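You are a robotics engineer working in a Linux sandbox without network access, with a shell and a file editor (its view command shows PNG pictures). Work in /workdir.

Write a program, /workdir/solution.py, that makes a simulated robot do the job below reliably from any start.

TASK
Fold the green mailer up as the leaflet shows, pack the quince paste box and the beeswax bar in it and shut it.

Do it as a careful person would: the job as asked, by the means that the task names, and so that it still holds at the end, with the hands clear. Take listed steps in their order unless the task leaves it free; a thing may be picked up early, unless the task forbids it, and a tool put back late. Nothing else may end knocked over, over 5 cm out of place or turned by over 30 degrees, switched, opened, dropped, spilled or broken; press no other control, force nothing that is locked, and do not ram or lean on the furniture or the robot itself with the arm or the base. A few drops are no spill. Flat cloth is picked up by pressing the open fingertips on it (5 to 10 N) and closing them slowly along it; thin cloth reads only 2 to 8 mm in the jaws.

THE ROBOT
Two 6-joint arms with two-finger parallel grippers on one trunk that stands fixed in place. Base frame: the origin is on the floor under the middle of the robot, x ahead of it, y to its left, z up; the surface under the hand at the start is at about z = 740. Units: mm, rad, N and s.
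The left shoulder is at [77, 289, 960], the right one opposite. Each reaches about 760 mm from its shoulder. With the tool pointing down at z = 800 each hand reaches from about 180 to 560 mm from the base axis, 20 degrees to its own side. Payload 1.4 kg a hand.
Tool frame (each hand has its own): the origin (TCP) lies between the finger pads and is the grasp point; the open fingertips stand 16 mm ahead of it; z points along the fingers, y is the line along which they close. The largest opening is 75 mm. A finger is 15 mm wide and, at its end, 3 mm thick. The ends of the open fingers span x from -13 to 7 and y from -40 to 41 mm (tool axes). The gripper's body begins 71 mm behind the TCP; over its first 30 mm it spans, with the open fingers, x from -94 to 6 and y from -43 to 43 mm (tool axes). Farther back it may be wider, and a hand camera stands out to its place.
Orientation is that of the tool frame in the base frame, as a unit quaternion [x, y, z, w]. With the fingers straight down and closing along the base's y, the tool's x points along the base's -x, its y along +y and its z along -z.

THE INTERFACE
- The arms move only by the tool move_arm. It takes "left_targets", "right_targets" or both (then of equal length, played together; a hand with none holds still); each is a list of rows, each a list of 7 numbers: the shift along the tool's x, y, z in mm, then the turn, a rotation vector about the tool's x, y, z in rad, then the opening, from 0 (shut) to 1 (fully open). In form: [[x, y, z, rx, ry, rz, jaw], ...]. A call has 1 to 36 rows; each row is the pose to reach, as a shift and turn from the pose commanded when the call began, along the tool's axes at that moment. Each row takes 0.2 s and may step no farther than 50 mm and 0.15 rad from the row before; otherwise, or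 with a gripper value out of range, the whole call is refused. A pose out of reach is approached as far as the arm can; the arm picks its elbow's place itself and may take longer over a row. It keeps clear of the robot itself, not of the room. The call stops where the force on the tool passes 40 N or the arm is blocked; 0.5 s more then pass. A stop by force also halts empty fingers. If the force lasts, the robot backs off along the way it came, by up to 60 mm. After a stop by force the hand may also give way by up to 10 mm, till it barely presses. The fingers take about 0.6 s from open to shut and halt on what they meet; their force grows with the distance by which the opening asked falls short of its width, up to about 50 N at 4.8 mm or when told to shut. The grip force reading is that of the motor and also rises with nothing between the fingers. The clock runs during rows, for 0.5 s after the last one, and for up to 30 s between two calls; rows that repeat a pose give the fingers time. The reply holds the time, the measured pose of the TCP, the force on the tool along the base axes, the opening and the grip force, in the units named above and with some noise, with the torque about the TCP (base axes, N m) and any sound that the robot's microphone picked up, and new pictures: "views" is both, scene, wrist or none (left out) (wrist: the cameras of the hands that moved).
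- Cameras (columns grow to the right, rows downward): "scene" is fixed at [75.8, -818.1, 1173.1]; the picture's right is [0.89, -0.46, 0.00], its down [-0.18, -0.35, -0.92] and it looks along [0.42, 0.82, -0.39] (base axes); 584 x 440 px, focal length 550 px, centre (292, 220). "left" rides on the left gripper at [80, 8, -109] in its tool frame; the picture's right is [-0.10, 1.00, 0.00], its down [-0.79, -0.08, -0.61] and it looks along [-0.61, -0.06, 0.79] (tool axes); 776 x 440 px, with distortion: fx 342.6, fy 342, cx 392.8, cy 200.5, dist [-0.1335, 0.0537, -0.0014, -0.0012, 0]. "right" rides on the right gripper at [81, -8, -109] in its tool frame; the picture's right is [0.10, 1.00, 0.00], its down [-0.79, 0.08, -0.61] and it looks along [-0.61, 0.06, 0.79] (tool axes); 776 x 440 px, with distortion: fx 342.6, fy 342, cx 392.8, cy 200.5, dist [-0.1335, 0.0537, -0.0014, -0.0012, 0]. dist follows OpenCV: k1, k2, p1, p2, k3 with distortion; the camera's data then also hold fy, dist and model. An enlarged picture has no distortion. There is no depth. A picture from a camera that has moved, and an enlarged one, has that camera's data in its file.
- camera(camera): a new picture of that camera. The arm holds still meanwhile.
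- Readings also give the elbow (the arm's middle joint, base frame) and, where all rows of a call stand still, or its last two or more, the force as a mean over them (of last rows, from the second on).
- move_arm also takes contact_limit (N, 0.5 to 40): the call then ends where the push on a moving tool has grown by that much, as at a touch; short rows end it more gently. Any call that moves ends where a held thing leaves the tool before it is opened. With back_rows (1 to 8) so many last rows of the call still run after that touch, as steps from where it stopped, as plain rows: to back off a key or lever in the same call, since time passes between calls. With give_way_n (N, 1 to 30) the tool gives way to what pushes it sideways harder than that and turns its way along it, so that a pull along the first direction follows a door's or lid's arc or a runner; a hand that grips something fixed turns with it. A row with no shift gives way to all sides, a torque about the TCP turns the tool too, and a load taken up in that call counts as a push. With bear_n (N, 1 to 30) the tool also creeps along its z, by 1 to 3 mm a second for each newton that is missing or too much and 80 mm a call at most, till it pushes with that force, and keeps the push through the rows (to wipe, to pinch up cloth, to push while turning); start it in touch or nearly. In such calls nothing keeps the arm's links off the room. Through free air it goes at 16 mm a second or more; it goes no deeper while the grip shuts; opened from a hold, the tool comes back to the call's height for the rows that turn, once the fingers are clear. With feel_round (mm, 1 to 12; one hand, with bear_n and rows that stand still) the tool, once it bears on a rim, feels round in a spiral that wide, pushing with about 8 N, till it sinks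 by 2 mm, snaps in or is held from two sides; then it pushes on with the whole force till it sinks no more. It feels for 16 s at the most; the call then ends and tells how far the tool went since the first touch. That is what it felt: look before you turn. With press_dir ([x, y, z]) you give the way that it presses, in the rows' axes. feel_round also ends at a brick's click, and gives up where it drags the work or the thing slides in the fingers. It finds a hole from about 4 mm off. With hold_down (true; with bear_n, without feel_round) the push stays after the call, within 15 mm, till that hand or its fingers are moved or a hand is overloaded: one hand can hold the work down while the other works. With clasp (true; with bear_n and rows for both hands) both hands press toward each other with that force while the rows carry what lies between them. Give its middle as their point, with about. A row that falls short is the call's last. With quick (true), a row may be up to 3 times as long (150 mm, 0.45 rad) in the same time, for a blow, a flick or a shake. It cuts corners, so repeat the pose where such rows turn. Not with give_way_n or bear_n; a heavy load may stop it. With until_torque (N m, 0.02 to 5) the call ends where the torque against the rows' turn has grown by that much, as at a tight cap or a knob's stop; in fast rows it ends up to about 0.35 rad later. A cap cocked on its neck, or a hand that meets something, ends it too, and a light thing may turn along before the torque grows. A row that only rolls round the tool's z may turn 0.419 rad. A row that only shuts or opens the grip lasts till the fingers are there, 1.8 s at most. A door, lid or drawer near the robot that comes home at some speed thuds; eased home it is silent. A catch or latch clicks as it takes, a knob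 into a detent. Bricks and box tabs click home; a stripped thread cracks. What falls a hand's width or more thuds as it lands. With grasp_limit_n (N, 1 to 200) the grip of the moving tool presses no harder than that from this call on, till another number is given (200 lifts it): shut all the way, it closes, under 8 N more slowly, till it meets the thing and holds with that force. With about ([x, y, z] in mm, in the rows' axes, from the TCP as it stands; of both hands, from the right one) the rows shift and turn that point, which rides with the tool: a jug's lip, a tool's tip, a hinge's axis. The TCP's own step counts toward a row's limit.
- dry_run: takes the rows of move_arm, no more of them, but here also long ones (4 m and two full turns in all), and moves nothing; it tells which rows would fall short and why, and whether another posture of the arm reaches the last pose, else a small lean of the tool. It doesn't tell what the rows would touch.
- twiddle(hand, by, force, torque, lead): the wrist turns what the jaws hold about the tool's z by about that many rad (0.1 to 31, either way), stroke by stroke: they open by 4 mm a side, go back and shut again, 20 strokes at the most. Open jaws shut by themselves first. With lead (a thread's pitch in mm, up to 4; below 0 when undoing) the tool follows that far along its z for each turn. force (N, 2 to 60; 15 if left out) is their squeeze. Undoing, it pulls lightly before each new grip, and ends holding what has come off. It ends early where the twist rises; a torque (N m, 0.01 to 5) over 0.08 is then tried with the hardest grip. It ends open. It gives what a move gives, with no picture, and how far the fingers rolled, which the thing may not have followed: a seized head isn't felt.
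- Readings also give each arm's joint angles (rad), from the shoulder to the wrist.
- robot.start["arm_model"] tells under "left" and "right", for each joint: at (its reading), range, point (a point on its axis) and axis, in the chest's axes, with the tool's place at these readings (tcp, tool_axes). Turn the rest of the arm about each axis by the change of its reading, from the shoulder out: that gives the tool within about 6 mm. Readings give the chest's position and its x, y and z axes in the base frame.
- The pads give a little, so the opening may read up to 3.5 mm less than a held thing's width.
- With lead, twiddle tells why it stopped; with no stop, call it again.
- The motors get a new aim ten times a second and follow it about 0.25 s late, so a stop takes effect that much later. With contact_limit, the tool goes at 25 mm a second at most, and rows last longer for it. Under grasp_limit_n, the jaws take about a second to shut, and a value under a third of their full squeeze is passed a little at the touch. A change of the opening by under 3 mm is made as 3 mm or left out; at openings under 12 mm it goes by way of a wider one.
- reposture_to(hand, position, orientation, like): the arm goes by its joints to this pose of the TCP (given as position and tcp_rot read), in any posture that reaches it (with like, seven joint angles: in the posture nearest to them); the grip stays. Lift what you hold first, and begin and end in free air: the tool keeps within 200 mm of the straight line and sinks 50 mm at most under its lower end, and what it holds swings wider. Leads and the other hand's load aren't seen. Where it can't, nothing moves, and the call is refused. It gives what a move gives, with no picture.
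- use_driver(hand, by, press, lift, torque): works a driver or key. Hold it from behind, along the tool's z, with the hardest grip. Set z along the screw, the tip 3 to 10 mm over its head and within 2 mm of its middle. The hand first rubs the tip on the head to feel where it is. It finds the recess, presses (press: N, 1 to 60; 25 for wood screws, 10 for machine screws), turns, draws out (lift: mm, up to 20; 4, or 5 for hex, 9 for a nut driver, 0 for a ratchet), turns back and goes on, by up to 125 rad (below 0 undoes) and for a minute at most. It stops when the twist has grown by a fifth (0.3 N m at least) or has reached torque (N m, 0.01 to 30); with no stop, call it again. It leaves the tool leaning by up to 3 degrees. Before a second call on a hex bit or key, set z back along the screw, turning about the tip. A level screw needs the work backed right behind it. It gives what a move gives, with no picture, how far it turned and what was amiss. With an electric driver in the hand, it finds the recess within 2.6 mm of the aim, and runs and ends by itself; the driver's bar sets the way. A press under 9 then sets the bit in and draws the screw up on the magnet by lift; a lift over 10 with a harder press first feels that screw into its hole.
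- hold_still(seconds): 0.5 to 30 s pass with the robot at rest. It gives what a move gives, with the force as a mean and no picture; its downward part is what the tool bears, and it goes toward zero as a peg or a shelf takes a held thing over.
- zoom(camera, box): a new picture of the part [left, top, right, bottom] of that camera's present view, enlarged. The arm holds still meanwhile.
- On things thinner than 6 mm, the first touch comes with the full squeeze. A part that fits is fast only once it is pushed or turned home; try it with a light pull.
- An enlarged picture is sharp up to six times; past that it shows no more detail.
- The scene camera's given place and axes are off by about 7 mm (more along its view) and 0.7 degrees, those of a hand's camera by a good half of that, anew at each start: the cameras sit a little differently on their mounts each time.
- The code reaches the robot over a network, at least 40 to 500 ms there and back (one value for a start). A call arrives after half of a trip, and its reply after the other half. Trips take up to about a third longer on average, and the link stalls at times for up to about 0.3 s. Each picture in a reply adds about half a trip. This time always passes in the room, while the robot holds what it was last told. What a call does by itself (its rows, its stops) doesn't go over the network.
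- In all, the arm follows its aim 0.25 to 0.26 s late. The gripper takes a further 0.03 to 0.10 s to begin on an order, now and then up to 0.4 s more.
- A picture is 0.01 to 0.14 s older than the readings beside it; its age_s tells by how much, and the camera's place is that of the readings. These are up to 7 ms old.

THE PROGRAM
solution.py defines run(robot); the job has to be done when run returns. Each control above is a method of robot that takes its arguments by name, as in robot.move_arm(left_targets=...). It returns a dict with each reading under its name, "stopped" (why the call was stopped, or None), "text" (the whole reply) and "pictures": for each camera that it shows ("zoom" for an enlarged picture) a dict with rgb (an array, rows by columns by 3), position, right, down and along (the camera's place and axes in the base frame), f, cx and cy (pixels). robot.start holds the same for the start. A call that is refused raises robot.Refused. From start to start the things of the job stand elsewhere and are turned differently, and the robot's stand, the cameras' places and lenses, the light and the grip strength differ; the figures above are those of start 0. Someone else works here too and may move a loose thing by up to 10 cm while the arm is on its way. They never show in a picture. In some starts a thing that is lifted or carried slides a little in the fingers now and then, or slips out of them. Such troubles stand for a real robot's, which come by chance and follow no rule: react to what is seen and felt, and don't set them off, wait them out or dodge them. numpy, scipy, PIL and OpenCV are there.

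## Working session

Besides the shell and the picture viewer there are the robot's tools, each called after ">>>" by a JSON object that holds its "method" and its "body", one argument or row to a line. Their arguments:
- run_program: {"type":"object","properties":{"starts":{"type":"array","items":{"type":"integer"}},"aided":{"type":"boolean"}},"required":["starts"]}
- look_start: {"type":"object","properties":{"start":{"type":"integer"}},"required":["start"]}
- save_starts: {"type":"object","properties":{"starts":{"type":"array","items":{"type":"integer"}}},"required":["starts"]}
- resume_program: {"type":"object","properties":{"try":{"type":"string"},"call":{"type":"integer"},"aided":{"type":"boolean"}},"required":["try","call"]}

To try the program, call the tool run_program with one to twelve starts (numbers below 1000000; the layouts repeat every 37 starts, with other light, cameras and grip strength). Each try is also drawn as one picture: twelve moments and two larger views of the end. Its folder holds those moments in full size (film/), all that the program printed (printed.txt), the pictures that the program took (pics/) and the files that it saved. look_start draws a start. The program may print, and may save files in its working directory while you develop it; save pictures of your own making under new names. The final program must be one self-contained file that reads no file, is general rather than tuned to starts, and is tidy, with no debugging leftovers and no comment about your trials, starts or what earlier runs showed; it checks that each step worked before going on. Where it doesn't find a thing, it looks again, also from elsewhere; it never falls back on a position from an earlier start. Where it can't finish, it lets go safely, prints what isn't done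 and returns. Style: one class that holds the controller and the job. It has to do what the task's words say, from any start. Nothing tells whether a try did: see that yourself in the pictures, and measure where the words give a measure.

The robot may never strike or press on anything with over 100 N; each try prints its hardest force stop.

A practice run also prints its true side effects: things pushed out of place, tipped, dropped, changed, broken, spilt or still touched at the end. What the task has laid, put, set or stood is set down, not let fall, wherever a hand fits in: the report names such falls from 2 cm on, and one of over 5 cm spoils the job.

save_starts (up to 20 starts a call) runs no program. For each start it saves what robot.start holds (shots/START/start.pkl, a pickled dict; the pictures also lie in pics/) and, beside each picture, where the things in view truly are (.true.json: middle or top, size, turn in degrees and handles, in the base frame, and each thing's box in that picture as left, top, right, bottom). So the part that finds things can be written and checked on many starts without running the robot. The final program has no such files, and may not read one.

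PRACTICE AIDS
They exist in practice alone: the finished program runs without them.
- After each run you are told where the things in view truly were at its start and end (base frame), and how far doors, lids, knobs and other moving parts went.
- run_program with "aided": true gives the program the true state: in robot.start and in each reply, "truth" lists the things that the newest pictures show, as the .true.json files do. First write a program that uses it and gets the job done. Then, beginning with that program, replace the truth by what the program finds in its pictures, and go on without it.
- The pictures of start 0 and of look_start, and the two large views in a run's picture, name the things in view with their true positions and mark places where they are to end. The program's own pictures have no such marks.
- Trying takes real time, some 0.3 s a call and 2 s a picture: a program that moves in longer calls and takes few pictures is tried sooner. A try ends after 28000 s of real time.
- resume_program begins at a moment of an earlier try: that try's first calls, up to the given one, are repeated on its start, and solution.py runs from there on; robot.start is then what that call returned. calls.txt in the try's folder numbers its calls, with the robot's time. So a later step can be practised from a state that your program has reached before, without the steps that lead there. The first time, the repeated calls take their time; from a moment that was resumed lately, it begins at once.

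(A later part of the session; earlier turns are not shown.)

View /workdir/pics/leaf.png

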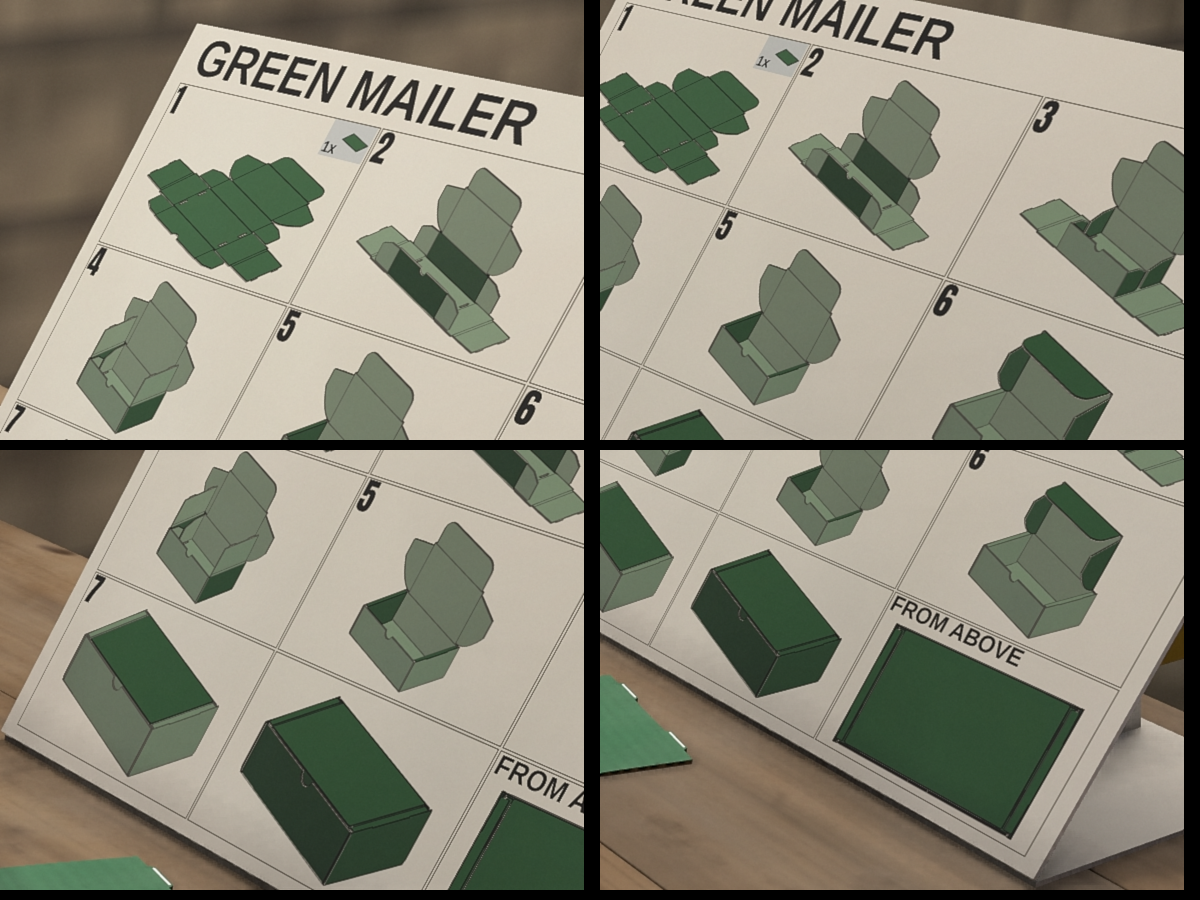

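View /workdir/pics/all.png

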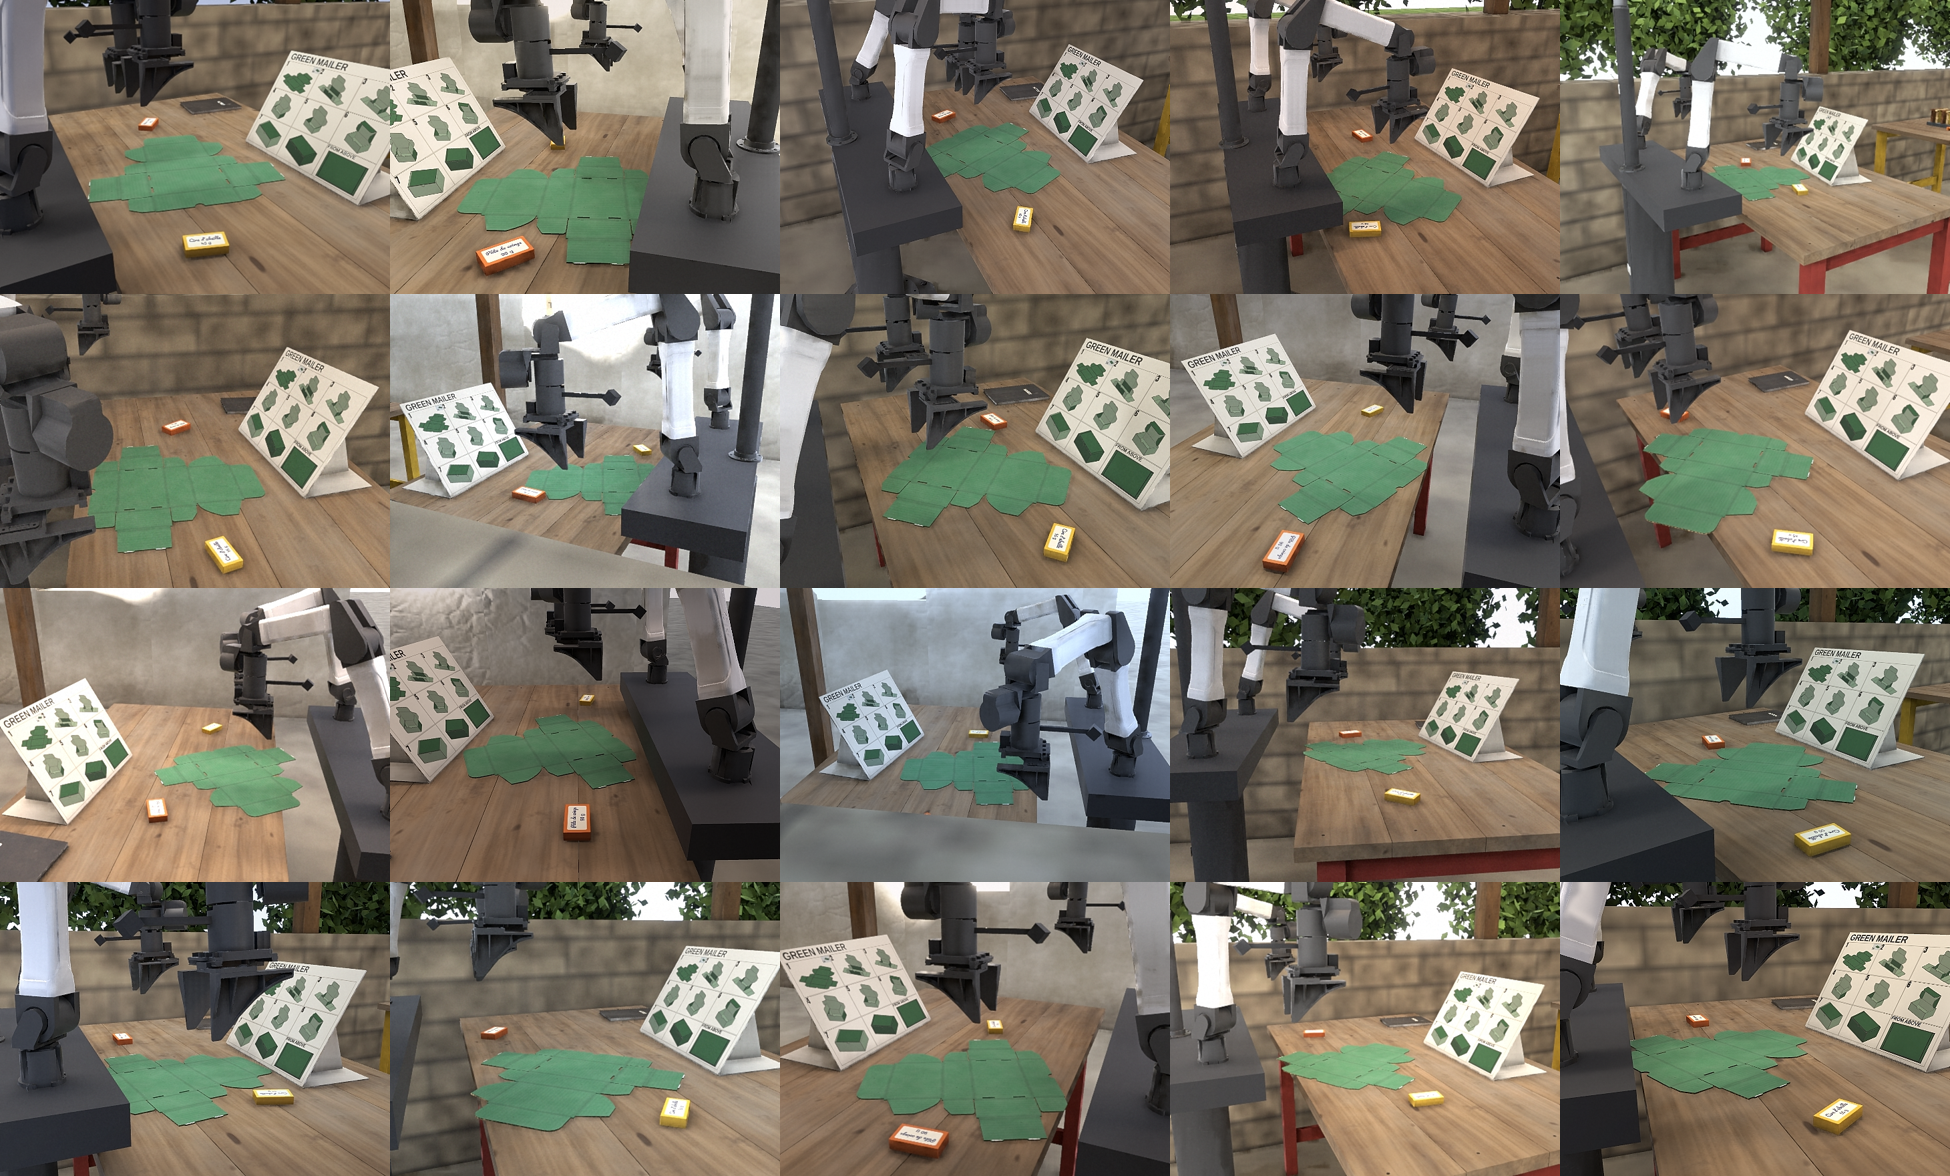

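```bash
cd /workdir; python3 - <<'E'
import json,glob,pickle,numpy as np
from collections import defaultdict
np.set_printoptions(precision=1,suppress=True,linewidth=150)
acc=defaultdict(list)
for s in range(20):
    T={}
    for c in ('scene','left','right'):
        for t in json.load(open(f'/workdir/shots/{s}/pics/000_{c}.true.json'))['things']: T[t['name']]=t
    m=T['green mailer'];c=np.array(m['centre'])
    far=[t for n,t in T.items() if n.endswith('tuck flap')]
    a=np.radians(m['yaw'])
    if far:
        d=np.array(far[0]['handles'][0])-c; a=np.arctan2(d[1],d[0])-np.pi/2
    R=np.array([[np.cos(a),-np.sin(a),0],[np.sin(a),np.cos(a),0],[0,0,1]])
    for n,t in T.items():
        if 'pivot' in t:
            acc[n].append(np.r_[R.T@(np.array(t['pivot'])-c),R.T@(np.array(t['centre'])-c), R.T@(np.array(t.get('handles',[c])[0])-c)])
    st=pickle.load(open(f'shots/{s}/start.pkl','rb'))
    p=st['pictures']['scene']
    print(s,np.array(p['position']),round(p['f']),p['rgb'].shape,st['left_position'],st['right_position'],st['chest position'],[n for n in T if 'mailer' not in n and 'quince' not in n and 'bees' not in n], st['pictures']['left']['f'])
for n,v in sorted(acc.items()): print(n,len(v),np.mean(v,0))
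print({k:(v if k!='rgb' else 0) for k,v in st['pictures']['left'].items()})
E
pip list 2>/dev/null | head -40
```

```text
0 [  75.8 -818.1 1173.1] 550 (440, 584, 3) [321.1, 95.5, 952.6] [296.8, -153.6, 987.3] [0.0, -0.0, 960.0] [] 342.6
1 [ 116.3  824.6 1140.7] 568 (440, 584, 3) [297.7, 259.9, 951.3] [372.8, -453.7, 951.2] [0.2, 0.1, 959.9] [] 342.6
2 [ -100.5 -1116.2  1424.2] 604 (440, 584, 3) [327.9, 72.9, 952.5] [294.3, -157.7, 1006.3] [0.0, -0.2, 960.1] [] 342.6
3 [  -73.8 -1211.1  1360.8] 604 (440, 584, 3) [309.7, 366.1, 950.6] [324.6, -292.0, 952.9] [-0.0, 0.0, 960.0] [] 342.6
4 [ -402.  -1427.8  1277.1] 604 (440, 584, 3) [334.2, 516.0, 952.2] [255.7, -468.5, 997.4] [0.0, -0.1, 960.0] [] 342.6
5 [  403.7 -1008.2  1274.4] 604 (440, 584, 3) [292.8, 407.0, 978.9] [265.4, -586.6, 952.5] [0.1, 0.1, 960.0] [] 342.6
6 [ -87.  1149.9 1234.2] 604 (440, 584, 3) [254.1, 470.7, 971.3] [268.9, -455.5, 979.9] [-0.2, -0.0, 960.0] [] 342.6
7 [ 188.2 -691.7 1245.2] 579 (440, 584, 3) [325.6, 225.5, 952.8] [327.2, -73.9, 953.0] [0.2, -0.0, 960.0] [] 342.6
8 [ 193.1  804.9 1244.5] 528 (440, 584, 3) [291.8, 162.0, 1003.2] [275.5, -446.6, 951.7] [0.2, -0.2, 960.0] [] 342.6
9 [ 105.5 -768.4 1282.6] 533 (440, 584, 3) [311.1, 121.0, 991.3] [306.5, -132.3, 980.6] [-0.1, 0.0, 960.0] [] 342.6
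10 [ 379.2 1069.9 1342.5] 604 (440, 584, 3) [325.6, 73.7, 953.1] [340.3, -200.0, 952.9] [0.1, -0.1, 960.1] [] 342.6
11 [ 317.6  811.7 1161.3] 527 (440, 584, 3) [272.2, 34.9, 979.6] [310.3, -243.7, 973.1] [-0.1, -0.0, 959.9] [] 342.6
12 [ 310.5 1328.2 1341.9] 604 (440, 584, 3) [274.3, 579.1, 952.4] [368.5, -461.1, 949.7] [0.1, 0.0, 959.9] [] 342.6
13 [  342.2 -1249.   1115.9] 604 (440, 584, 3) [338.7, 203.3, 951.7] [278.8, -432.7, 979.4] [0.0, 0.1, 960.0] [] 342.6
14 [ -25.8 -773.2 1060.4] 604 (440, 584, 3) [287.8, 423.5, 991.4] [345.0, -191.7, 951.9] [-0.0, 0.0, 959.9] [] 342.6
15 [  48.5 -916.8 1082.5] 604 (440, 584, 3) [320.9, 96.6, 952.2] [250.1, -474.4, 971.2] [0.1, 0.0, 960.1] [] 342.6
16 [ 230.4 -935.3 1057.1] 604 (440, 584, 3) [315.6, 108.6, 953.0] [299.9, -145.7, 991.8] [-0.0, 0.3, 959.9] [] 342.6
17 [ 125.3  828.7 1126.2] 585 (440, 584, 3) [351.7, 261.5, 951.7] [288.0, -415.5, 977.3] [-0.1, 0.2, 960.0] [] 342.6
18 [   74.  -1290.3  1157.2] 604 (440, 584, 3) [294.5, 405.9, 980.0] [213.6, -509.6, 1006.7] [-0.0, 0.1, 960.1] [] 342.6
19 [ 154.6 -860.4 1044.4] 604 (440, 584, 3) [304.9, 135.6, 1006.3] [362.5, -157.2, 952.0] [0.1, -0.1, 960.0] [] 342.6
green mailer back wall 15 [ 0.1 58.9  0.   0.1 91.6  0.   0.   0.   0. ]
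green mailer front wall 16 [  0.1 -59.1   0.    0.1 -91.4   0.    0.    0.    0. ]
green mailer left back ear 14 [ -94.9   92.2    0.  -121.2   90.1    0.  -141.9   86.4    0. ]
green mailer left front ear 14 [ -94.7  -92.4    0.  -121.1  -90.3    0.  -141.8  -86.4    0. ]
green mailer left inner wall 15 [-170.1    0.     0.  -202.2   -0.1    0.  -226.4   -0.1    0. ]
green mailer left lid wing 10 [ -87.1  179.5    0.  -111.3  182.1    0.  -135.1  193.5    0. ]
green mailer left outer wall 15 [ -98.2   -0.2    0.  -130.9   -0.1    0.     0.     0.     0. ]
green mailer left wall top 16 [-163.2   -0.1    0.  -166.9   -0.1    0.     0.     0.     0. ]
green mailer lid 10 [  0.1 124.    0.    0.1 181.5   0.    0.    0.    0. ]
green mailer right back ear 14 [ 94.9  92.1   0.  121.4  90.    0.  141.9  86.1   0. ]
green mailer right front ear 14 [ 94.9 -92.3   0.  121.2 -90.3   0.  142.1 -86.3   0. ]
green mailer right inner wall 14 [170.2   0.1   0.  202.2   0.1   0.  226.5  -0.1   0. ]
green mailer right lid wing 8 [ 86.9 179.6   0.  111.4 181.8   0.  134.9 193.8   0. ]
green mailer right outer wall 15 [ 98.2  -0.1   0.  131.   -0.    0.    0.    0.    0. ]
green mailer right wall top 12 [163.5   0.    0.  167.   -0.1   0.    0.    0.    0. ]
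green mailer tuck flap 7 [ -0.2 238.5   0.   -0.2 267.6   0.    0.  288.6   0. ]
{'position': array([ 224.5,  144.9, 1116. ]), 'right': array([ 0.1,  1. , -0. ]), 'down': array([ 0.8, -0.1,  0.6]), 'along': array([ 0.6, -0.1, -0.8]), 'f': 342.6, 'cx': 392.8, 'cy': 200.5, 'fy': 342.0, 'dist': array([-0.1,  0.1, -0. , -0. ,  0. ]), 'model': 'radial', 'age_s': 0.042, 'rgb': 0}
```

```bash
mkdir -p /workdir/dev; cd /workdir; cat > dev/lib.py <<'E'
import numpy as np, pickle, os
from scipy.spatial.transform import Rotation as Rot
np.set_printoptions(precision=1,suppress=True,linewidth=170)
def unit(v):
    v=np.asarray(v,float); return v/np.linalg.norm(v)
def rv(v): return Rot.from_rotvec(v).as_matrix()
def Rz(d): return rv([0,0,np.radians(d)])
def frame(z,x):
    z=unit(z); x=np.asarray(x,float); x=unit(x-z*(x@z)); return np.column_stack([x,np.cross(z,x),z])
DOWN=np.diag([-1.,1,-1])
class Bot:
    def __init__(s,robot):
        s.r=robot; s.last=robot.start; s.cmd={}; s.jaw={}; s.truth={}
        for h in ('left','right'):
            s.cmd[h]=s.pose(h); s.jaw[h]=min(1,s.last[h+'_opening']/75)
        s.note(robot.start)
    def note(s,r):
        for t in r.get('truth',[]) or []: s.truth[t['name'].replace('green mailer ','')]=t
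    def pose(s,h):
        return np.array(s.last[h+'_position'],float),Rot.from_quat(s.last[h+'_tcp_rot']).as_matrix()
    def angles(s):
        return {k:t['now'] for k,t in s.truth.items() if 'now' in t}
    def move(s,paths,step=30,turn=0.12,**kw):
        rows={}
        n=max(len(p) for p in paths.values())
        seq={h:[] for h in paths}; cur={h:(*s.cmd[h],s.jaw[h]) for h in paths}
        for i in range(n):
            k=1; nxt={}
            for h,p in paths.items():
                w=p[min(i,len(p)-1)]; a=cur[h]
                nxt[h]=(np.array(w[0],float),a[1] if len(w)<2 or w[1] is None else w[1],a[2] if len(w)<3 else w[2])
                k=max(k,int(np.ceil(np.linalg.norm(nxt[h][0]-a[0])/step)),int(np.ceil(Rot.from_matrix(a[1].T@nxt[h][1]).magnitude()/turn)))
            for h in paths:
                a,b=cur[h],nxt[h]; d=Rot.from_matrix(a[1].T@b[1]).as_rotvec()
                for j in range(1,k+1): seq[h].append((a[0]+(b[0]-a[0])*j/k,a[1]@rv(d*j/k),b[2]))
                cur[h]=b
        N=len(next(iter(seq.values())))
        views=kw.pop('views','none')
        for i in range(0,N,36):
            arg={}
            for h in paths:
                p0,R0=s.cmd[h]
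                arg[h+'_targets']=[[*map(float,R0.T@(p-p0)),*map(float,Rot.from_matrix(R0.T@R).as_rotvec()),float(j)] for p,R,j in seq[h][i:i+36]]
            r=s.r.move_arm(**arg,**kw,views=views if i+36>=N else 'none'); s.last=r; s.note(r)
            for h in paths:
                p,R,j=seq[h][i:i+36][-1]; s.cmd[h]=(p,R); s.jaw[h]=j
            if r['stopped']:
                for h in paths: s.cmd[h]=s.pose(h)
                break
        return r
    def show(s,tag,hs=('left','right')):
        for h in hs:
            p,R=s.pose(h)
            print(tag,h,'p',p,'cmd-p',s.cmd[h][0]-p,'rot err',np.degrees(Rot.from_matrix(s.cmd[h][1]@R.T).as_rotvec()),'F',s.last[h+'_contact_force'],'open',s.last[h+'_opening'],s.last['stopped'])
    def zoom_at(s,P,size):
        c=s.r.start['pictures']['scene'] if 'scene' in s.r.start['pictures'] else s.r.camera(camera='scene')['pictures']['scene']
        d=np.array(P)-c['position']; z=d@c['along']; u=c['cx']+c['f']*(d@c['right'])/z; v=c['cy']+c['f']*(d@c['down'])/z
        w=c['f']*size/z/2; h=w*440/584
        u=np.clip(u,w,584-w); v=np.clip(v,h,440-h)
        r=s.r.zoom(camera='scene',box=[int(u-w),int(v-h),int(u+w),int(v+h)]); s.note(r); return r
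E
cat > solution.py <<'E'
import sys,os
sys.path.insert(0,'/workdir/dev')
from lib import *
def run(robot):
    print(os.getcwd())
    b=Bot(robot)
    r=b.move({'left':[((330,300,1000),DOWN,1)],'right':[((350,-250,900),DOWN,0)]})
    print(r['text']); print(list(r.keys())); b.show('a')
    b.zoom_at((350,-250,1000),420)
    r=b.move({'right':[((350,-250,900),Rz(80)@DOWN,0)]}); b.show('b')
    b.zoom_at((350,-250,1000),420)
    b.zoom_at((350,-250,920),160)
    r=b.move({'right':[((350,-250,900),Rz(80)@DOWN,1)]}); b.show('b')
    b.zoom_at((350,-250,940),220)
    r=b.move({'right':[((350,-250,900),Rz(-10)@DOWN,0)]},views='wrist'); b.show('b')
    b.zoom_at((350,-250,920),160)
    r=b.move({'right':[((350,-250,780),DOWN,0)]}); b.show('c')
    r=b.move({'right':[((350,-250,740),DOWN,0)]},step=3,contact_limit=5); b.show('d'); print(r['text'])
    r=b.move({'right':[(b.cmd['right'][0],)]}); b.show('e'); print(r['text'])
    r=b.move({'right':[(b.cmd['right'][0],)]*6},bear_n=5,hold_down=True); b.show('e'); print(r['text'])
    r=b.move({'right':[(b.cmd['right'][0]+[0,0,50],)]}); b.show('e')
    r=robot.dry_run(right_targets=[[-400,0,0,0,0,0,0]]); print(r['text'])
E
```

```text
(no output)
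```

>>> {"method": "run_program", "body": {
  "starts": [19],
  "aided": true
}}

```text
start 19: the program ran to its end; ended at 19 s after 15 calls; force stops 0; side effects: none; picture: runs/003_start19/film.png
truly, at the start (base frame, mm): green mailer middle [299.0, -20.0, 741.0], turned -65.0 degrees; quince paste box middle [366.0, 311.0, 749.0], turned 95.0 degrees; green mailer inside top [303.0, -18.0, 743.0], turned -65.0 degrees; beeswax bar middle [454.0, -371.0, 749.0], turned 31.0 degrees; green mailer right outer wall middle [353.0, -139.0, 741.0], turned to -0.0 degrees (shut 90.0, open 0.0); green mailer right wall top middle [368.0, -172.0, 741.0], turned to 0.0 degrees (shut 90.0, open 0.0); green mailer right inner wall middle [383.0, -204.0, 741.0], turned to 0.0 degrees (shut 90.0, open 0.0); green mailer right back ear middle [431.0, -93.0, 741.0], turned to 0.0 degrees (shut 90.0, open 0.0); green mailer right front ear middle [267.0, -168.0, 741.0], turned to -0.0 degrees (shut 90.0, open 0.0); green mailer left back ear middle [331.0, 128.0, 741.0], turned to 0.0 degrees (shut 90.0, open 0.0); green mailer left outer wall middle [245.0, 99.0, 741.0], turned to -0.0 degrees (shut 90.0, open 0.0); green mailer left wall top middle [230.0, 132.0, 741.0], turned to 0.0 degrees (shut 90.0, open 0.0); green mailer back wall middle [382.0, 18.0, 741.0], turned to -0.0 degrees (shut 90.0, open 0.0); green mailer front wall middle [216.0, -58.0, 741.0], turned to 0.0 degrees (shut 90.0, open 0.0); green mailer left inner wall middle [215.0, 164.0, 741.0], turned to 0.0 degrees (shut 90.0, open 0.0); green mailer right lid wing middle [511.0, -46.0, 741.0], turned to 0.0 degrees (shut 90.0, open 0.0)
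truly, at the end (base frame, mm): green mailer middle [299.0, -20.0, 742.0], turned -65.0 degrees; quince paste box middle [366.0, 311.0, 749.0], turned 95.0 degrees; green mailer inside top [303.0, -18.0, 743.0], turned -65.0 degrees; beeswax bar middle [454.0, -371.0, 749.0], turned 31.0 degrees; green mailer right inner wall middle [383.0, -204.0, 742.0], turned to 0.0 degrees (shut 90.0, open 0.0); green mailer right wall top middle [368.0, -172.0, 742.0], turned to -0.0 degrees (shut 90.0, open 0.0); green mailer right outer wall middle [353.0, -139.0, 742.0], turned to 0.0 degrees (shut 90.0, open 0.0); green mailer right front ear middle [267.0, -168.0, 741.0], turned to -0.0 degrees (shut 90.0, open 0.0); green mailer right back ear middle [431.0, -93.0, 742.0], turned to -0.0 degrees (shut 90.0, open 0.0); green mailer front wall middle [216.0, -58.0, 741.0], turned to 0.0 degrees (shut 90.0, open 0.0); green mailer right lid wing middle [511.0, -46.0, 742.0], turned to -0.0 degrees (shut 90.0, open 0.0); green mailer back wall middle [382.0, 18.0, 742.0], turned to -0.1 degrees (shut 90.0, open 0.0); green mailer left lid wing middle [419.0, 157.0, 742.0], turned to -0.0 degrees (shut 90.0, open 0.0); green mailer left back ear middle [331.0, 128.0, 742.0], turned to -0.0 degrees (shut 90.0, open 0.0); green mailer left inner wall middle [215.0, 164.0, 742.0], turned to -0.0 degrees (shut 90.0, open 0.0); green mailer left wall top middle [230.0, 132.0, 742.0], turned to -0.0 degrees (shut 90.0, open 0.0)
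truly, parts that move: green mailer right outer wall turns from 90 (shut) to 0 (open) degrees: -0 at the start, -0 to -0 on the way, 0 at the end; green mailer right wall top turns from 90 (shut) to 0 (open) degrees: 0 at the start, 0 to 0 on the way, -0 at the end; green mailer right inner wall turns from 90 (shut) to 0 (open) degrees: 0 at the start, 0 to 0 on the way, 0 at the end; green mailer right back ear turns from 90 (shut) to 0 (open) degrees: 0 at the start, 0 to 0 on the way, -0 at the end; green mailer right front ear turns from 90 (shut) to 0 (open) degrees: -0 at the start, -0 to -0 on the way, -0 at the end; green mailer left back ear turns from 90 (shut) to 0 (open) degrees: 0 at the start, 0 to 0 on the way, -0 at the end; green mailer left outer wall turns from 90 (shut) to 0 (open) degrees: -0 at the start, -0 to -0 on the way, -0 at the end; green mailer left wall top turns from 90 (shut) to 0 (open) degrees: 0 at the start, 0 to 0 on the way, -0 at the end
0.2 -0.3] F [-0.7, -0.5, -0.9] open 75.0 None
e right p [ 350.5 -249.7  759. ] cmd-p [0. 0. 0.] rot err [0. 0. 0.] F [-0.1, 1.4, 2.7] open 0.0 None
time: 15.9
left_position: [327.3, 301.8, 1000.2]
left_tcp_rot: [-0.003, 1.0, 0.003, 0.002]
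left_contact_force: [-0.7, -0.5, -0.9]
left_mean force: [-0.43, -0.2, 0.24]
left_moment: [-0.01, 0.0, -0.02]
left_opening: 75.0
left_finger_force: 0.2
left_joint angles: [-0.003, 0.148, 0.0, 1.585, 1.405, 1.576, 0.002]
left_elbow: [118.9, 300.0, 1220.9]
right_position: [350.5, -249.7, 759.0]
right_tcp_rot: [0.003, 1.0, 0.001, -0.001]
right_contact_force: [-0.1, 1.4, 2.7]
right_mean force: [0.58, -0.2, 2.12]
right_moment: [0.0, -0.01, -0.01]
right_opening: 0.0
right_finger_force: 43.6
right_joint angles: [0.147, 0.578, 0.0, 2.04, 0.525, 1.569, 0.154]
right_elbow: [221.9, -276.0, 1181.0]
right joints allow a turn about the tool's z of: [1.92, -2.269]
chest position: [0.1, -0.1, 960.0]
chest axes: [[1.0, 0.0, 0.0], [0.0, 1.0, 0.0], [0.0, 0.0, 1.0]]
e left p [ 327.3  301.8 1000.2] cmd-p [ 2.7 -1.8 -0.2] rot err [-0.3  0.2 -0.3] F [0.0, 0.3, 0.3] open 75.0 None
e right p [ 350.4 -249.8  758.5] cmd-p [0.1 0.1 0.5] rot err [ 0.1 -0.  -0. ] F [0.7, 0.1, 6.4] open 0.0 None
time: 17.8
left_position: [327.3, 301.8, 1000.2]
left_tcp_rot: [-0.003, 1.0, 0.003, 0.002]
left_contact_force: [0.0, 0.3, 0.3]
left_mean force: [-0.53, -0.08, 0.04]
left_moment: [0.05, 0.0, 0.02]
left_opening: 75.0
left_finger_force: 0.0
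left_joint angles: [-0.003, 0.148, 0.0, 1.585, 1.405, 1.576, 0.002]
left_elbow: [118.9, 300.0, 1220.9]
right_position: [350.4, -249.8, 758.5]
right_tcp_rot: [0.003, 1.0, 0.0, -0.001]
right_contact_force: [0.7, 0.1, 6.4]
right_mean force: [-0.01, -0.12, 6.65]
right_still pressing with: 5
right_moment: [0.0, 0.02, -0.02]
right_opening: 0.0
right_finger_force: 44.1
right_joint angles: [0.147, 0.578, 0.0, 2.04, 0.525, 1.569, 0.154]
right_elbow: [223.0, -276.1, 1181.0]
right joints allow a turn about the tool's z of: [1.92, -2.269]
chest position: [-0.0, -0.0, 960.0]
chest axes: [[1.0, 0.0, 0.0001], [0.0, 1.0, -0.0001], [-0.0001, 0.0001, 1.0]]
e left p [ 327.3  301.8 1000.2] cmd-p [ 2.7 -1.8 -0.2] rot err [-0.3  0.2 -0.3] F [-0.7, 0.1, -0.5] open 75.0 None
e right p [ 351.6 -249.1  805. ] cmd-p [-1.1 -0.6  4. ] rot err [-0.   0.  -0.1] F [0.4, -0.5, -1.6] open 0.0 None
right hand would fall short: row 1 (row 1: joint 4 at its end (1 is at the shoulder); short by 208.0 mm and 0.0 rad; no clear posture reaches the last pose from here)
```

```bash
cd /workdir; grep -v -E '^(left_|right_|chest|time)' runs/003_start19/printed.txt | cut -c1-700 | head -30; ls runs/003_start19/pics | grep png; cat > dev/mont.py <<'E'
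import sys,glob
from PIL import Image,ImageDraw
# mont.py out cols scale files...
out,cols,sc=sys.argv[1],int(sys.argv[2]),float(sys.argv[3]); fs=sys.argv[4:]
ims=[Image.open(f).convert('RGB') for f in fs]
w=int(max(i.width for i in ims)*sc);h=int(max(i.height for i in ims)*sc)
W=Image.new('RGB',(w*cols,h*((len(ims)+cols-1)//cols)))
for k,(i,f) in enumerate(zip(ims,fs)):
    i=i.resize((int(i.width*sc),int(i.height*sc)),Image.LANCZOS); ImageDraw.Draw(i).text((3,3),f.split('/')[-1][:-4],fill=(255,255,0))
    W.paste(i,((k%cols)*w,(k//cols)*h))
W.save(out)
E
python3 dev/mont.py pics/m.png 3 1 runs/003_start19/pics/*zoom.png runs/003_start19/pics/0[0-1][1-9]_right.png
```

```text
/workdir/runs/003_start19
left joints allow a turn about the tool's z of: [2.094, -2.094]
right joints allow a turn about the tool's z of: [1.92, -2.269]
['stopped', 'text', 'time', 'left_position', 'left_tcp_rot', 'left_contact_force', 'left_moment', 'left_opening', 'left_finger_force', 'left_joint angles', 'left_elbow', 'right_position', 'right_tcp_rot', 'right_contact_force', 'right_moment', 'right_opening', 'right_finger_force', 'right_joint angles', 'right_elbow', "left joints allow a turn about the tool's z of", "right joints allow a turn about the tool's z of", 'chest position', 'chest axes', 'truth', 'pictures']
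a left p [ 327.2  301.6 1000.3] cmd-p [ 2.8 -1.6 -0.3] rot err [-0.2  0.2 -0.3] F [-1.5, -1.2, -0.4] open 75.0 None
a right p [ 349.1 -250.6  900.1] cmd-p [ 0.9  0.6 -0.1] rot err [-0.1 -0.3  0.2] F [4.3, 0.0, 0.8] open 0.0 None
b left p [ 327.3  301.7 1000.2] cmd-p [ 2.7 -1.7 -0.2] rot err [-0.2  0.2 -0.3] F [-1.3, -0.2, -1.0] open 75.0 None
b right p [ 349.1 -250.9  899.8] cmd-p [0.9 0.9 0.2] rot err [ 0.1 -0.2  0.4] F [-1.9, -1.4, -1.8] open 0.0 None
b left p [ 327.3  301.7 1000.2] cmd-p [ 2.7 -1.7 -0.2] rot err [-0.2  0.2 -0.3] F [-1.5, -0.2, 0.1] open 75.0 None
b right p [ 350.  -251.   899.9] cmd-p [0.  1.  0.1] rot err [ 0.1 -0.1  0.3] F [-0.6, -0.1, -0.2] open 74.8 None
b left p [ 327.3  301.7 1000.2] cmd-p [ 2.7 -1.7 -0.2] rot err [-0.2  0.2 -0.3] F [-0.3, 0.8, 0.2] open 75.0 None
b right p [ 349.6 -249.3  899.6] cmd-p [ 0.4 -0.7  0.4] rot err [-0.1 -0.1 -0.1] F [3.9, 0.1, -0.1] open 0.0 None
c left p [ 327.3  301.7 1000.2] cmd-p [ 2.7 -1.7 -0.2] rot err [-0.2  0.2 -0.3] F [-1.1, -0.8, 1.0] open 75.0 None
c right p [ 350.3 -251.2  781. ] cmd-p [-0.3  1.2 -1. ] rot err [-0.1  0.   0.6] F [-1.7, 0.8, 2.1] open 0.0 None
d left p [ 327.3  301.8 1000.2] cmd-p [ 2.7 -1.8 -0.2] rot err [-0.3  0.2 -0.3] F [0.4, 0.4, 1.3] open 75.0 stopped in row 10 (right hand): the force on the tool changed by as much as was asked; the commanded pose now lies on the row's line, as far along as the tool got
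d right p [ 350.5 -249.7  759. ] cmd-p [0. 0. 0.] rot err [0. 0. 0.] F [0.5, 0.8, 3.0] open 0.0 stopped in row 10 (right hand): the force on the tool changed by as much as was asked; the commanded pose now lies on the row's line, as far along as the tool got
right joints allow a turn about the tool's z of: [1.92, -2.269]
stopped in row 10 (right hand): the force on the tool changed by as much as was asked; the commanded pose now lies on the row's line, as far along as the tool got
e left p [ 327.3  301.8 1000.2] cmd-p [ 2.7 -1.8 -0.2] rot err [-0.3  0.2 -0.3] F [-0.7, -0.5, -0.9] open 75.0 None
e right p [ 350.5 -249.7  759. ] cmd-p [0. 0. 0.] rot err [0. 0. 0.] F [-0.1, 1.4, 2.7] open 0.0 None
right joints allow a turn about the tool's z of: [1.92, -2.269]
e left p [ 327.3  301.8 1000.2] cmd-p [ 2.7 -1.8 -0.2] rot err [-0.3  0.2 -0.3] F [0.0, 0.3, 0.3] open 75.0 None
e right p [ 350.4 -249.8  758.5] cmd-p [0.1 0.1 0.5] rot err [ 0.1 -0.  -0. ] F [0.7, 0.1, 6.4] open 0.0 None
right joints allow a turn about the tool's z of: [1.92, -2.269]
e left p [ 327.3  301.8 1000.2] cmd-p [ 2.7 -1.8 -0.2] rot err [-0.3  0.2 -0.3] F [-0.7, 0.1, -0.5] open 75.0 None
e right p [ 351.6 -249.1  805. ] cmd-p [-1.1 -0.6  4. ] rot err [-0.   0.  -0.1] F [0.4, -0.5, -1.6] open 0.0 None
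right hand would fall short: row 1 (row 1: joint 4 at its end (1 is at the shoulder); short by 208.0 mm and 0.0 rad; no clear posture reaches the last pose from here)
000_left.png
000_right.png
000_scene.png
002_zoom.png
005_zoom.png
006_zoom.png
008_zoom.png
009_right.png
011_zoom.png
```

View /workdir/pics/m.png

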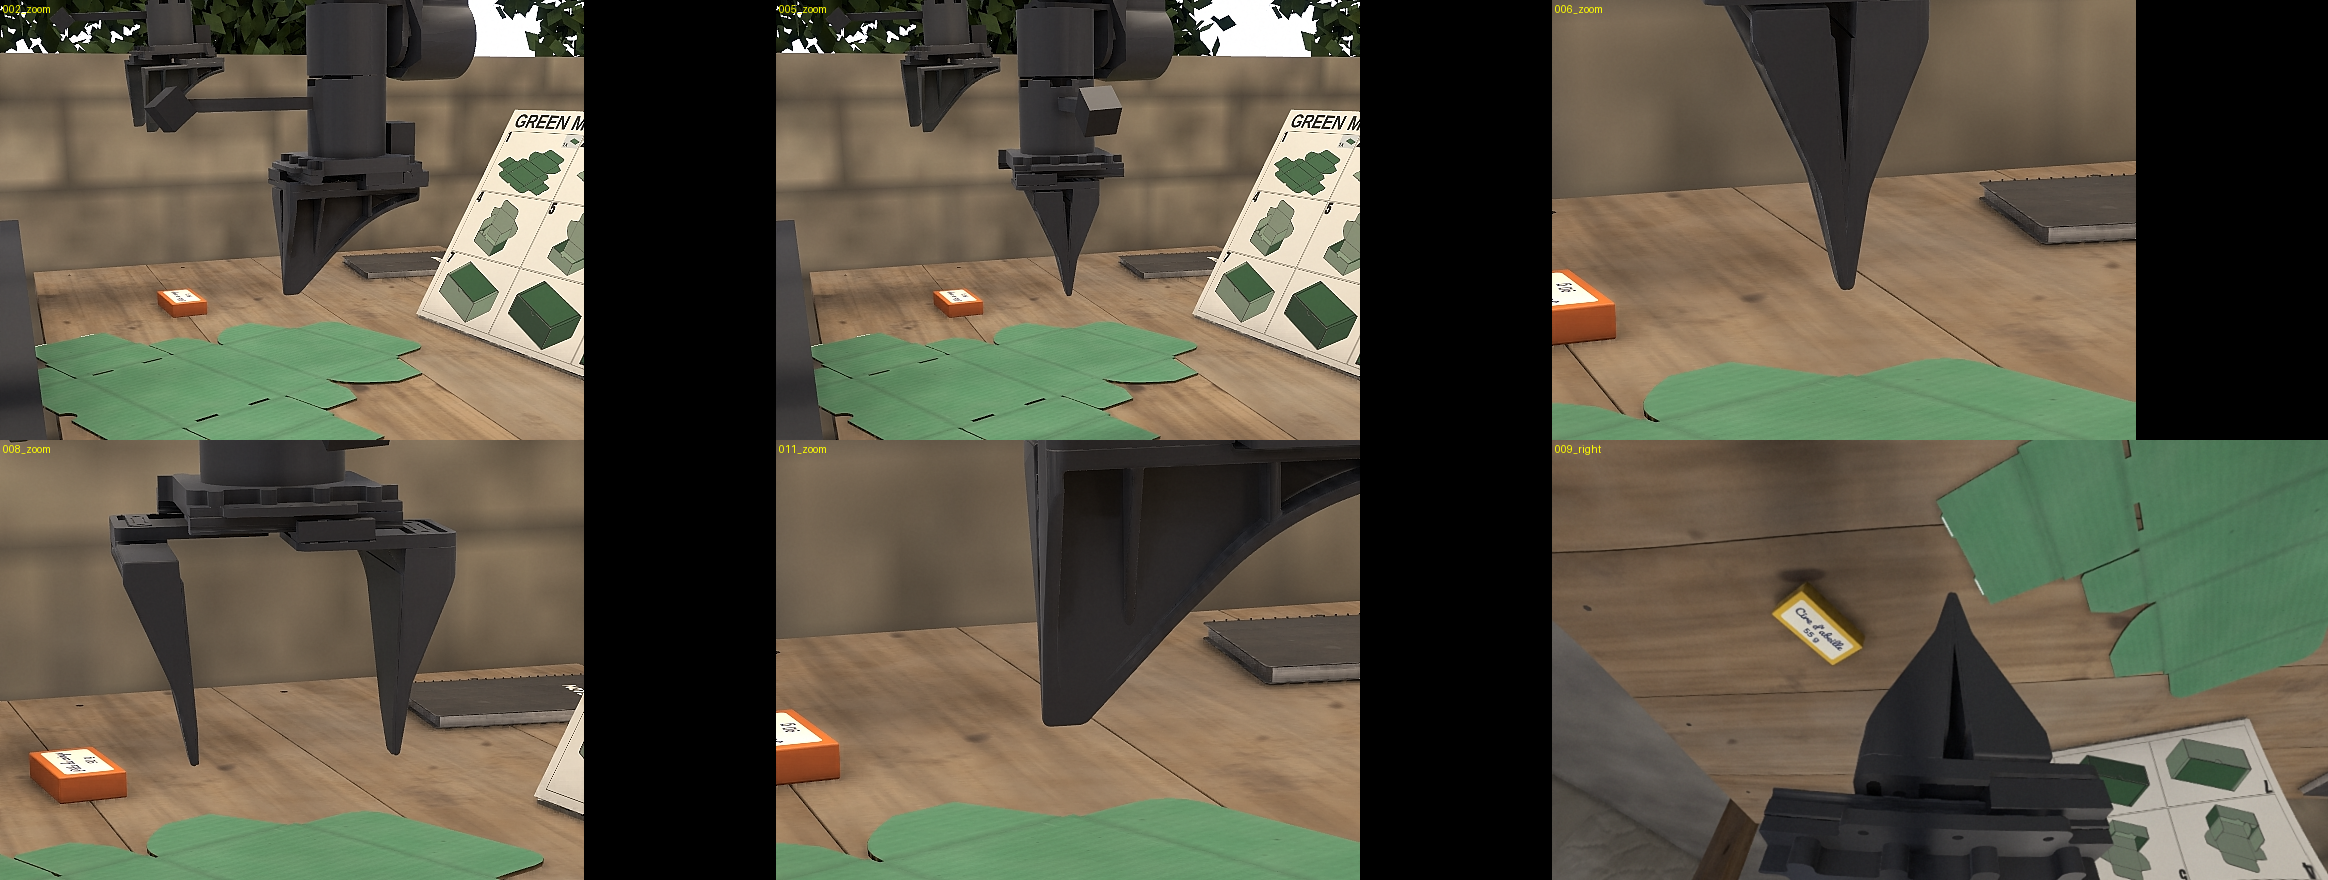

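```bash
cd /workdir; cat >> dev/lib.py <<'E'

def mailer(b):
    t=b.truth['green mailer']; return np.array([*t['centre'][:2],740.]),Rz(t['yaw'])
def look(b,P=None,size=700):
    b.zoom_at(mailer(b)[0]+[0,0,40] if P is None else P,size)
    t=b.truth['green mailer']
    print('   box',t['centre'],t['yaw'],t['tilt'],{''.join(w[0] for w in k.split()):round(v) for k,v in b.angles().items() if abs(v)>0.6})
E
cat > solution.py <<'E'
import sys,os
sys.path.insert(0,'/workdir/dev')
from lib import *
def run(robot):
    b=Bot(robot)
    c,M=mailer(b)
    R=Rz(25)@DOWN
    b.move({'left':[((300,300,950),DOWN,0)],'right':[(c+[0,0,100],R,1),(c+[0,0,35],R,1)]})
    b.move({'right':[(c+[0,0,5],)]},step=3,contact_limit=4); b.show('touch',['right'])
    p=b.cmd['right'][0]
    b.move({'right':[(p,)]*4},bear_n=5); b.show('bear',['right'])
    look(b)
    p=b.pose('right')[0]; b.cmd['right']=b.pose('right')
    r=b.move({'right':[(p+[70,20,0],R)]},step=6,bear_n=5); b.show('drag',['right'])
    look(b)
    p=b.pose('right')[0]; b.cmd['right']=b.pose('right')
    r=b.move({'right':[(p,DOWN)]},turn=0.04,bear_n=5); b.show('turn',['right'])
    look(b)
    b.move({'right':[(p+[0,0,100],DOWN)]})
    look(b)
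E
```

```text
(no output)
```

>>> {"method": "run_program", "body": {
  "starts": [19],
  "aided": true
}}

```text
start 19: the program ran to its end; ended at 15 s after 10 calls; force stops 0; side effects: none; picture: runs/004_start19/film.png
truly, at the start (base frame, mm): green mailer middle [299.0, -20.0, 741.0], turned -65.0 degrees; quince paste box middle [366.0, 311.0, 749.0], turned 95.0 degrees; green mailer inside top [303.0, -18.0, 743.0], turned -65.0 degrees; beeswax bar middle [454.0, -371.0, 749.0], turned 31.0 degrees; green mailer right outer wall middle [353.0, -139.0, 741.0], turned to -0.0 degrees (shut 90.0, open 0.0); green mailer right wall top middle [368.0, -172.0, 741.0], turned to 0.0 degrees (shut 90.0, open 0.0); green mailer right inner wall middle [383.0, -204.0, 741.0], turned to 0.0 degrees (shut 90.0, open 0.0); green mailer right back ear middle [431.0, -93.0, 741.0], turned to 0.0 degrees (shut 90.0, open 0.0); green mailer right front ear middle [267.0, -168.0, 741.0], turned to -0.0 degrees (shut 90.0, open 0.0); green mailer left back ear middle [331.0, 128.0, 741.0], turned to 0.0 degrees (shut 90.0, open 0.0); green mailer left outer wall middle [245.0, 99.0, 741.0], turned to -0.0 degrees (shut 90.0, open 0.0); green mailer left wall top middle [230.0, 132.0, 741.0], turned to 0.0 degrees (shut 90.0, open 0.0); green mailer back wall middle [382.0, 18.0, 741.0], turned to -0.0 degrees (shut 90.0, open 0.0); green mailer front wall middle [216.0, -58.0, 741.0], turned to 0.0 degrees (shut 90.0, open 0.0); green mailer left inner wall middle [215.0, 164.0, 741.0], turned to 0.0 degrees (shut 90.0, open 0.0); green mailer right lid wing middle [511.0, -46.0, 741.0], turned to 0.0 degrees (shut 90.0, open 0.0)
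truly, at the end (base frame, mm): green mailer middle [335.0, -15.0, 741.0], turned -64.0 degrees; quince paste box middle [366.0, 311.0, 749.0], turned 95.0 degrees; green mailer inside top [339.0, -13.0, 743.0], turned -64.0 degrees; beeswax bar middle [454.0, -371.0, 749.0], turned 31.0 degrees; green mailer back wall middle [417.0, 26.0, 741.0], turned to 0.0 degrees (shut 90.0, open 0.0); green mailer front wall middle [253.0, -55.0, 742.0], turned to 0.1 degrees (shut 90.0, open 0.0); green mailer right outer wall middle [393.0, -132.0, 742.0], turned to 0.0 degrees (shut 90.0, open 0.0); green mailer right back ear middle [470.0, -83.0, 742.0], turned to 0.0 degrees (shut 90.0, open 0.0); green mailer left outer wall middle [277.0, 103.0, 742.0], turned to 0.0 degrees (shut 90.0, open 0.0); green mailer left back ear middle [362.0, 134.0, 742.0], turned to 0.2 degrees (shut 90.0, open 0.0); green mailer lid middle [498.0, 66.0, 742.0], turned to 0.0 degrees (shut 90.0, open 0.0); green mailer right wall top middle [409.0, -164.0, 742.0], turned to 0.0 degrees (shut 90.0, open 0.0); green mailer right front ear middle [308.0, -163.0, 742.0], turned to 0.0 degrees (shut 90.0, open 0.0); green mailer left wall top middle [261.0, 135.0, 742.0], turned to 0.0 degrees (shut 90.0, open 0.0); green mailer left front ear middle [200.0, 54.0, 742.0], turned to 0.0 degrees (shut 90.0, open 0.0); green mailer right lid wing middle [548.0, -33.0, 742.0], turned to 0.0 degrees (shut 90.0, open 0.0)
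truly, parts that move: green mailer right outer wall turns from 90 (shut) to 0 (open) degrees: -0 at the start, -0 to -0 on the way, 0 at the end; green mailer right wall top turns from 90 (shut) to 0 (open) degrees: 0 at the start, 0 to 0 on the way, 0 at the end; green mailer right inner wall turns from 90 (shut) to 0 (open) degrees: 0 at the start, 0 to 0 on the way, 0 at the end; green mailer right back ear turns from 90 (shut) to 0 (open) degrees: 0 at the start, 0 to 0 on the way, 0 at the end; green mailer right front ear turns from 90 (shut) to 0 (open) degrees: -0 at the start, -0 to -0 on the way, 0 at the end; green mailer left back ear turns from 90 (shut) to 0 (open) degrees: 0 at the start, 0 to 0.2 on the way, 0.2 at the end; green mailer left outer wall turns from 90 (shut) to 0 (open) degrees: -0 at the start, -0 to -0 on the way, 0 at the end; green mailer left wall top turns from 90 (shut) to 0 (open) degrees: 0 at the start, 0 to 0 on the way, 0 at the end
touch right p [298.5 -19.9 760.9] cmd-p [0. 0. 0.] rot err [0. 0. 0.] F [0.7, 1.2, 1.4] open 74.8 stopped in row 7 (right hand): the force on the tool changed by as much as was asked; the commanded pose now lies on the row's line, as far along as the tool got
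bear right p [298.3 -20.  760.1] cmd-p [0.2 0.1 0.8] rot err [ 0.3  0.1 -0. ] F [1.0, 2.4, 8.0] open 74.8 None
   box [299.0, -20.0, 741.0] -65.0 0 {}
drag right p [356.5  -6.7 760.5] cmd-p [11.8  6.7 -0.4] rot err [ 1.9 -2.7  0.9] F [-5.5, -3.3, 5.7] open 75.0 None
   box [335.0, -15.0, 741.0] -64.0 0 {}
turn right p [368.8  -3.2 760.7] cmd-p [-12.3  -3.5  -0.2] rot err [-0.9  2.6 -1.4] F [3.5, 1.6, 8.6] open 75.0 None
   box [335.0, -15.0, 741.0] -64.0 0 {}
   box [335.0, -15.0, 741.0] -64.0 0 {}
```

```bash
cd /workdir; cat >> dev/lib.py <<'E'
def tool(az,tilt,roll=0):
    return Rz(az)@rv([0,-np.radians(tilt),0])@DOWN@Rz(roll)
def at(P,R,off=(0,0,16),jaw=0):
    return (np.array(P,float)-R@np.array(off,float),R,jaw)
def touch(b,h,depth=25,lim=4):
    p=b.cmd[h][0]; b.move({h:[(p-[0,0,depth],)]},step=3,contact_limit=lim); b.show('touch',[h])
def hold(b,h,n=10):
    p,R=b.cmd[h]; b.move({h:[(p,)]*8},bear_n=n,hold_down=True,press_dir=list(R.T@[0,0,-1.])); b.show('hold',[h])
E
sed -i "s/,s.last\['stopped'\])/,(s.last['stopped'] or '')[:70])/" dev/lib.py
cat > solution.py <<'E'
import sys,os
sys.path.insert(0,'/workdir/dev')
from lib import *
def run(robot):
    b=Bot(robot)
    c,M=mailer(b); W=lambda *p:c+M@np.array(p,float)
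    RL=tool(-50,30)
    RR=M@rv([np.radians(20),0,0])@tool(180,0)
    b.move({'left':[at(W(-60,20,150),RL),at(W(-60,20,20),RL,(7,0,16))],'right':[at(W(60,-145,150),RR),at(W(60,-145,15),RR)]})
    touch(b,'left'); hold(b,'left',12)
    touch(b,'right')
    look(b)
    p=b.cmd['right'][0]; U=M[:,1]; Z=np.array([0,0,1.])
    for k in (12,20,28):
        b.move({'right':[(p+U*k,)]},step=3); b.show('in',['right']); look(b,W(60,-110,20),200)
    for k,z in ((29,5),(30,12),(36,22),(50,30),(65,35),(80,38),(95,38),(60,38),(30,38)):
        b.move({'right':[(p+U*k+Z*z,)]},step=3); b.show('up',['right']); look(b,W(60,-90,30),250)
E
```

```text
(no output)
```

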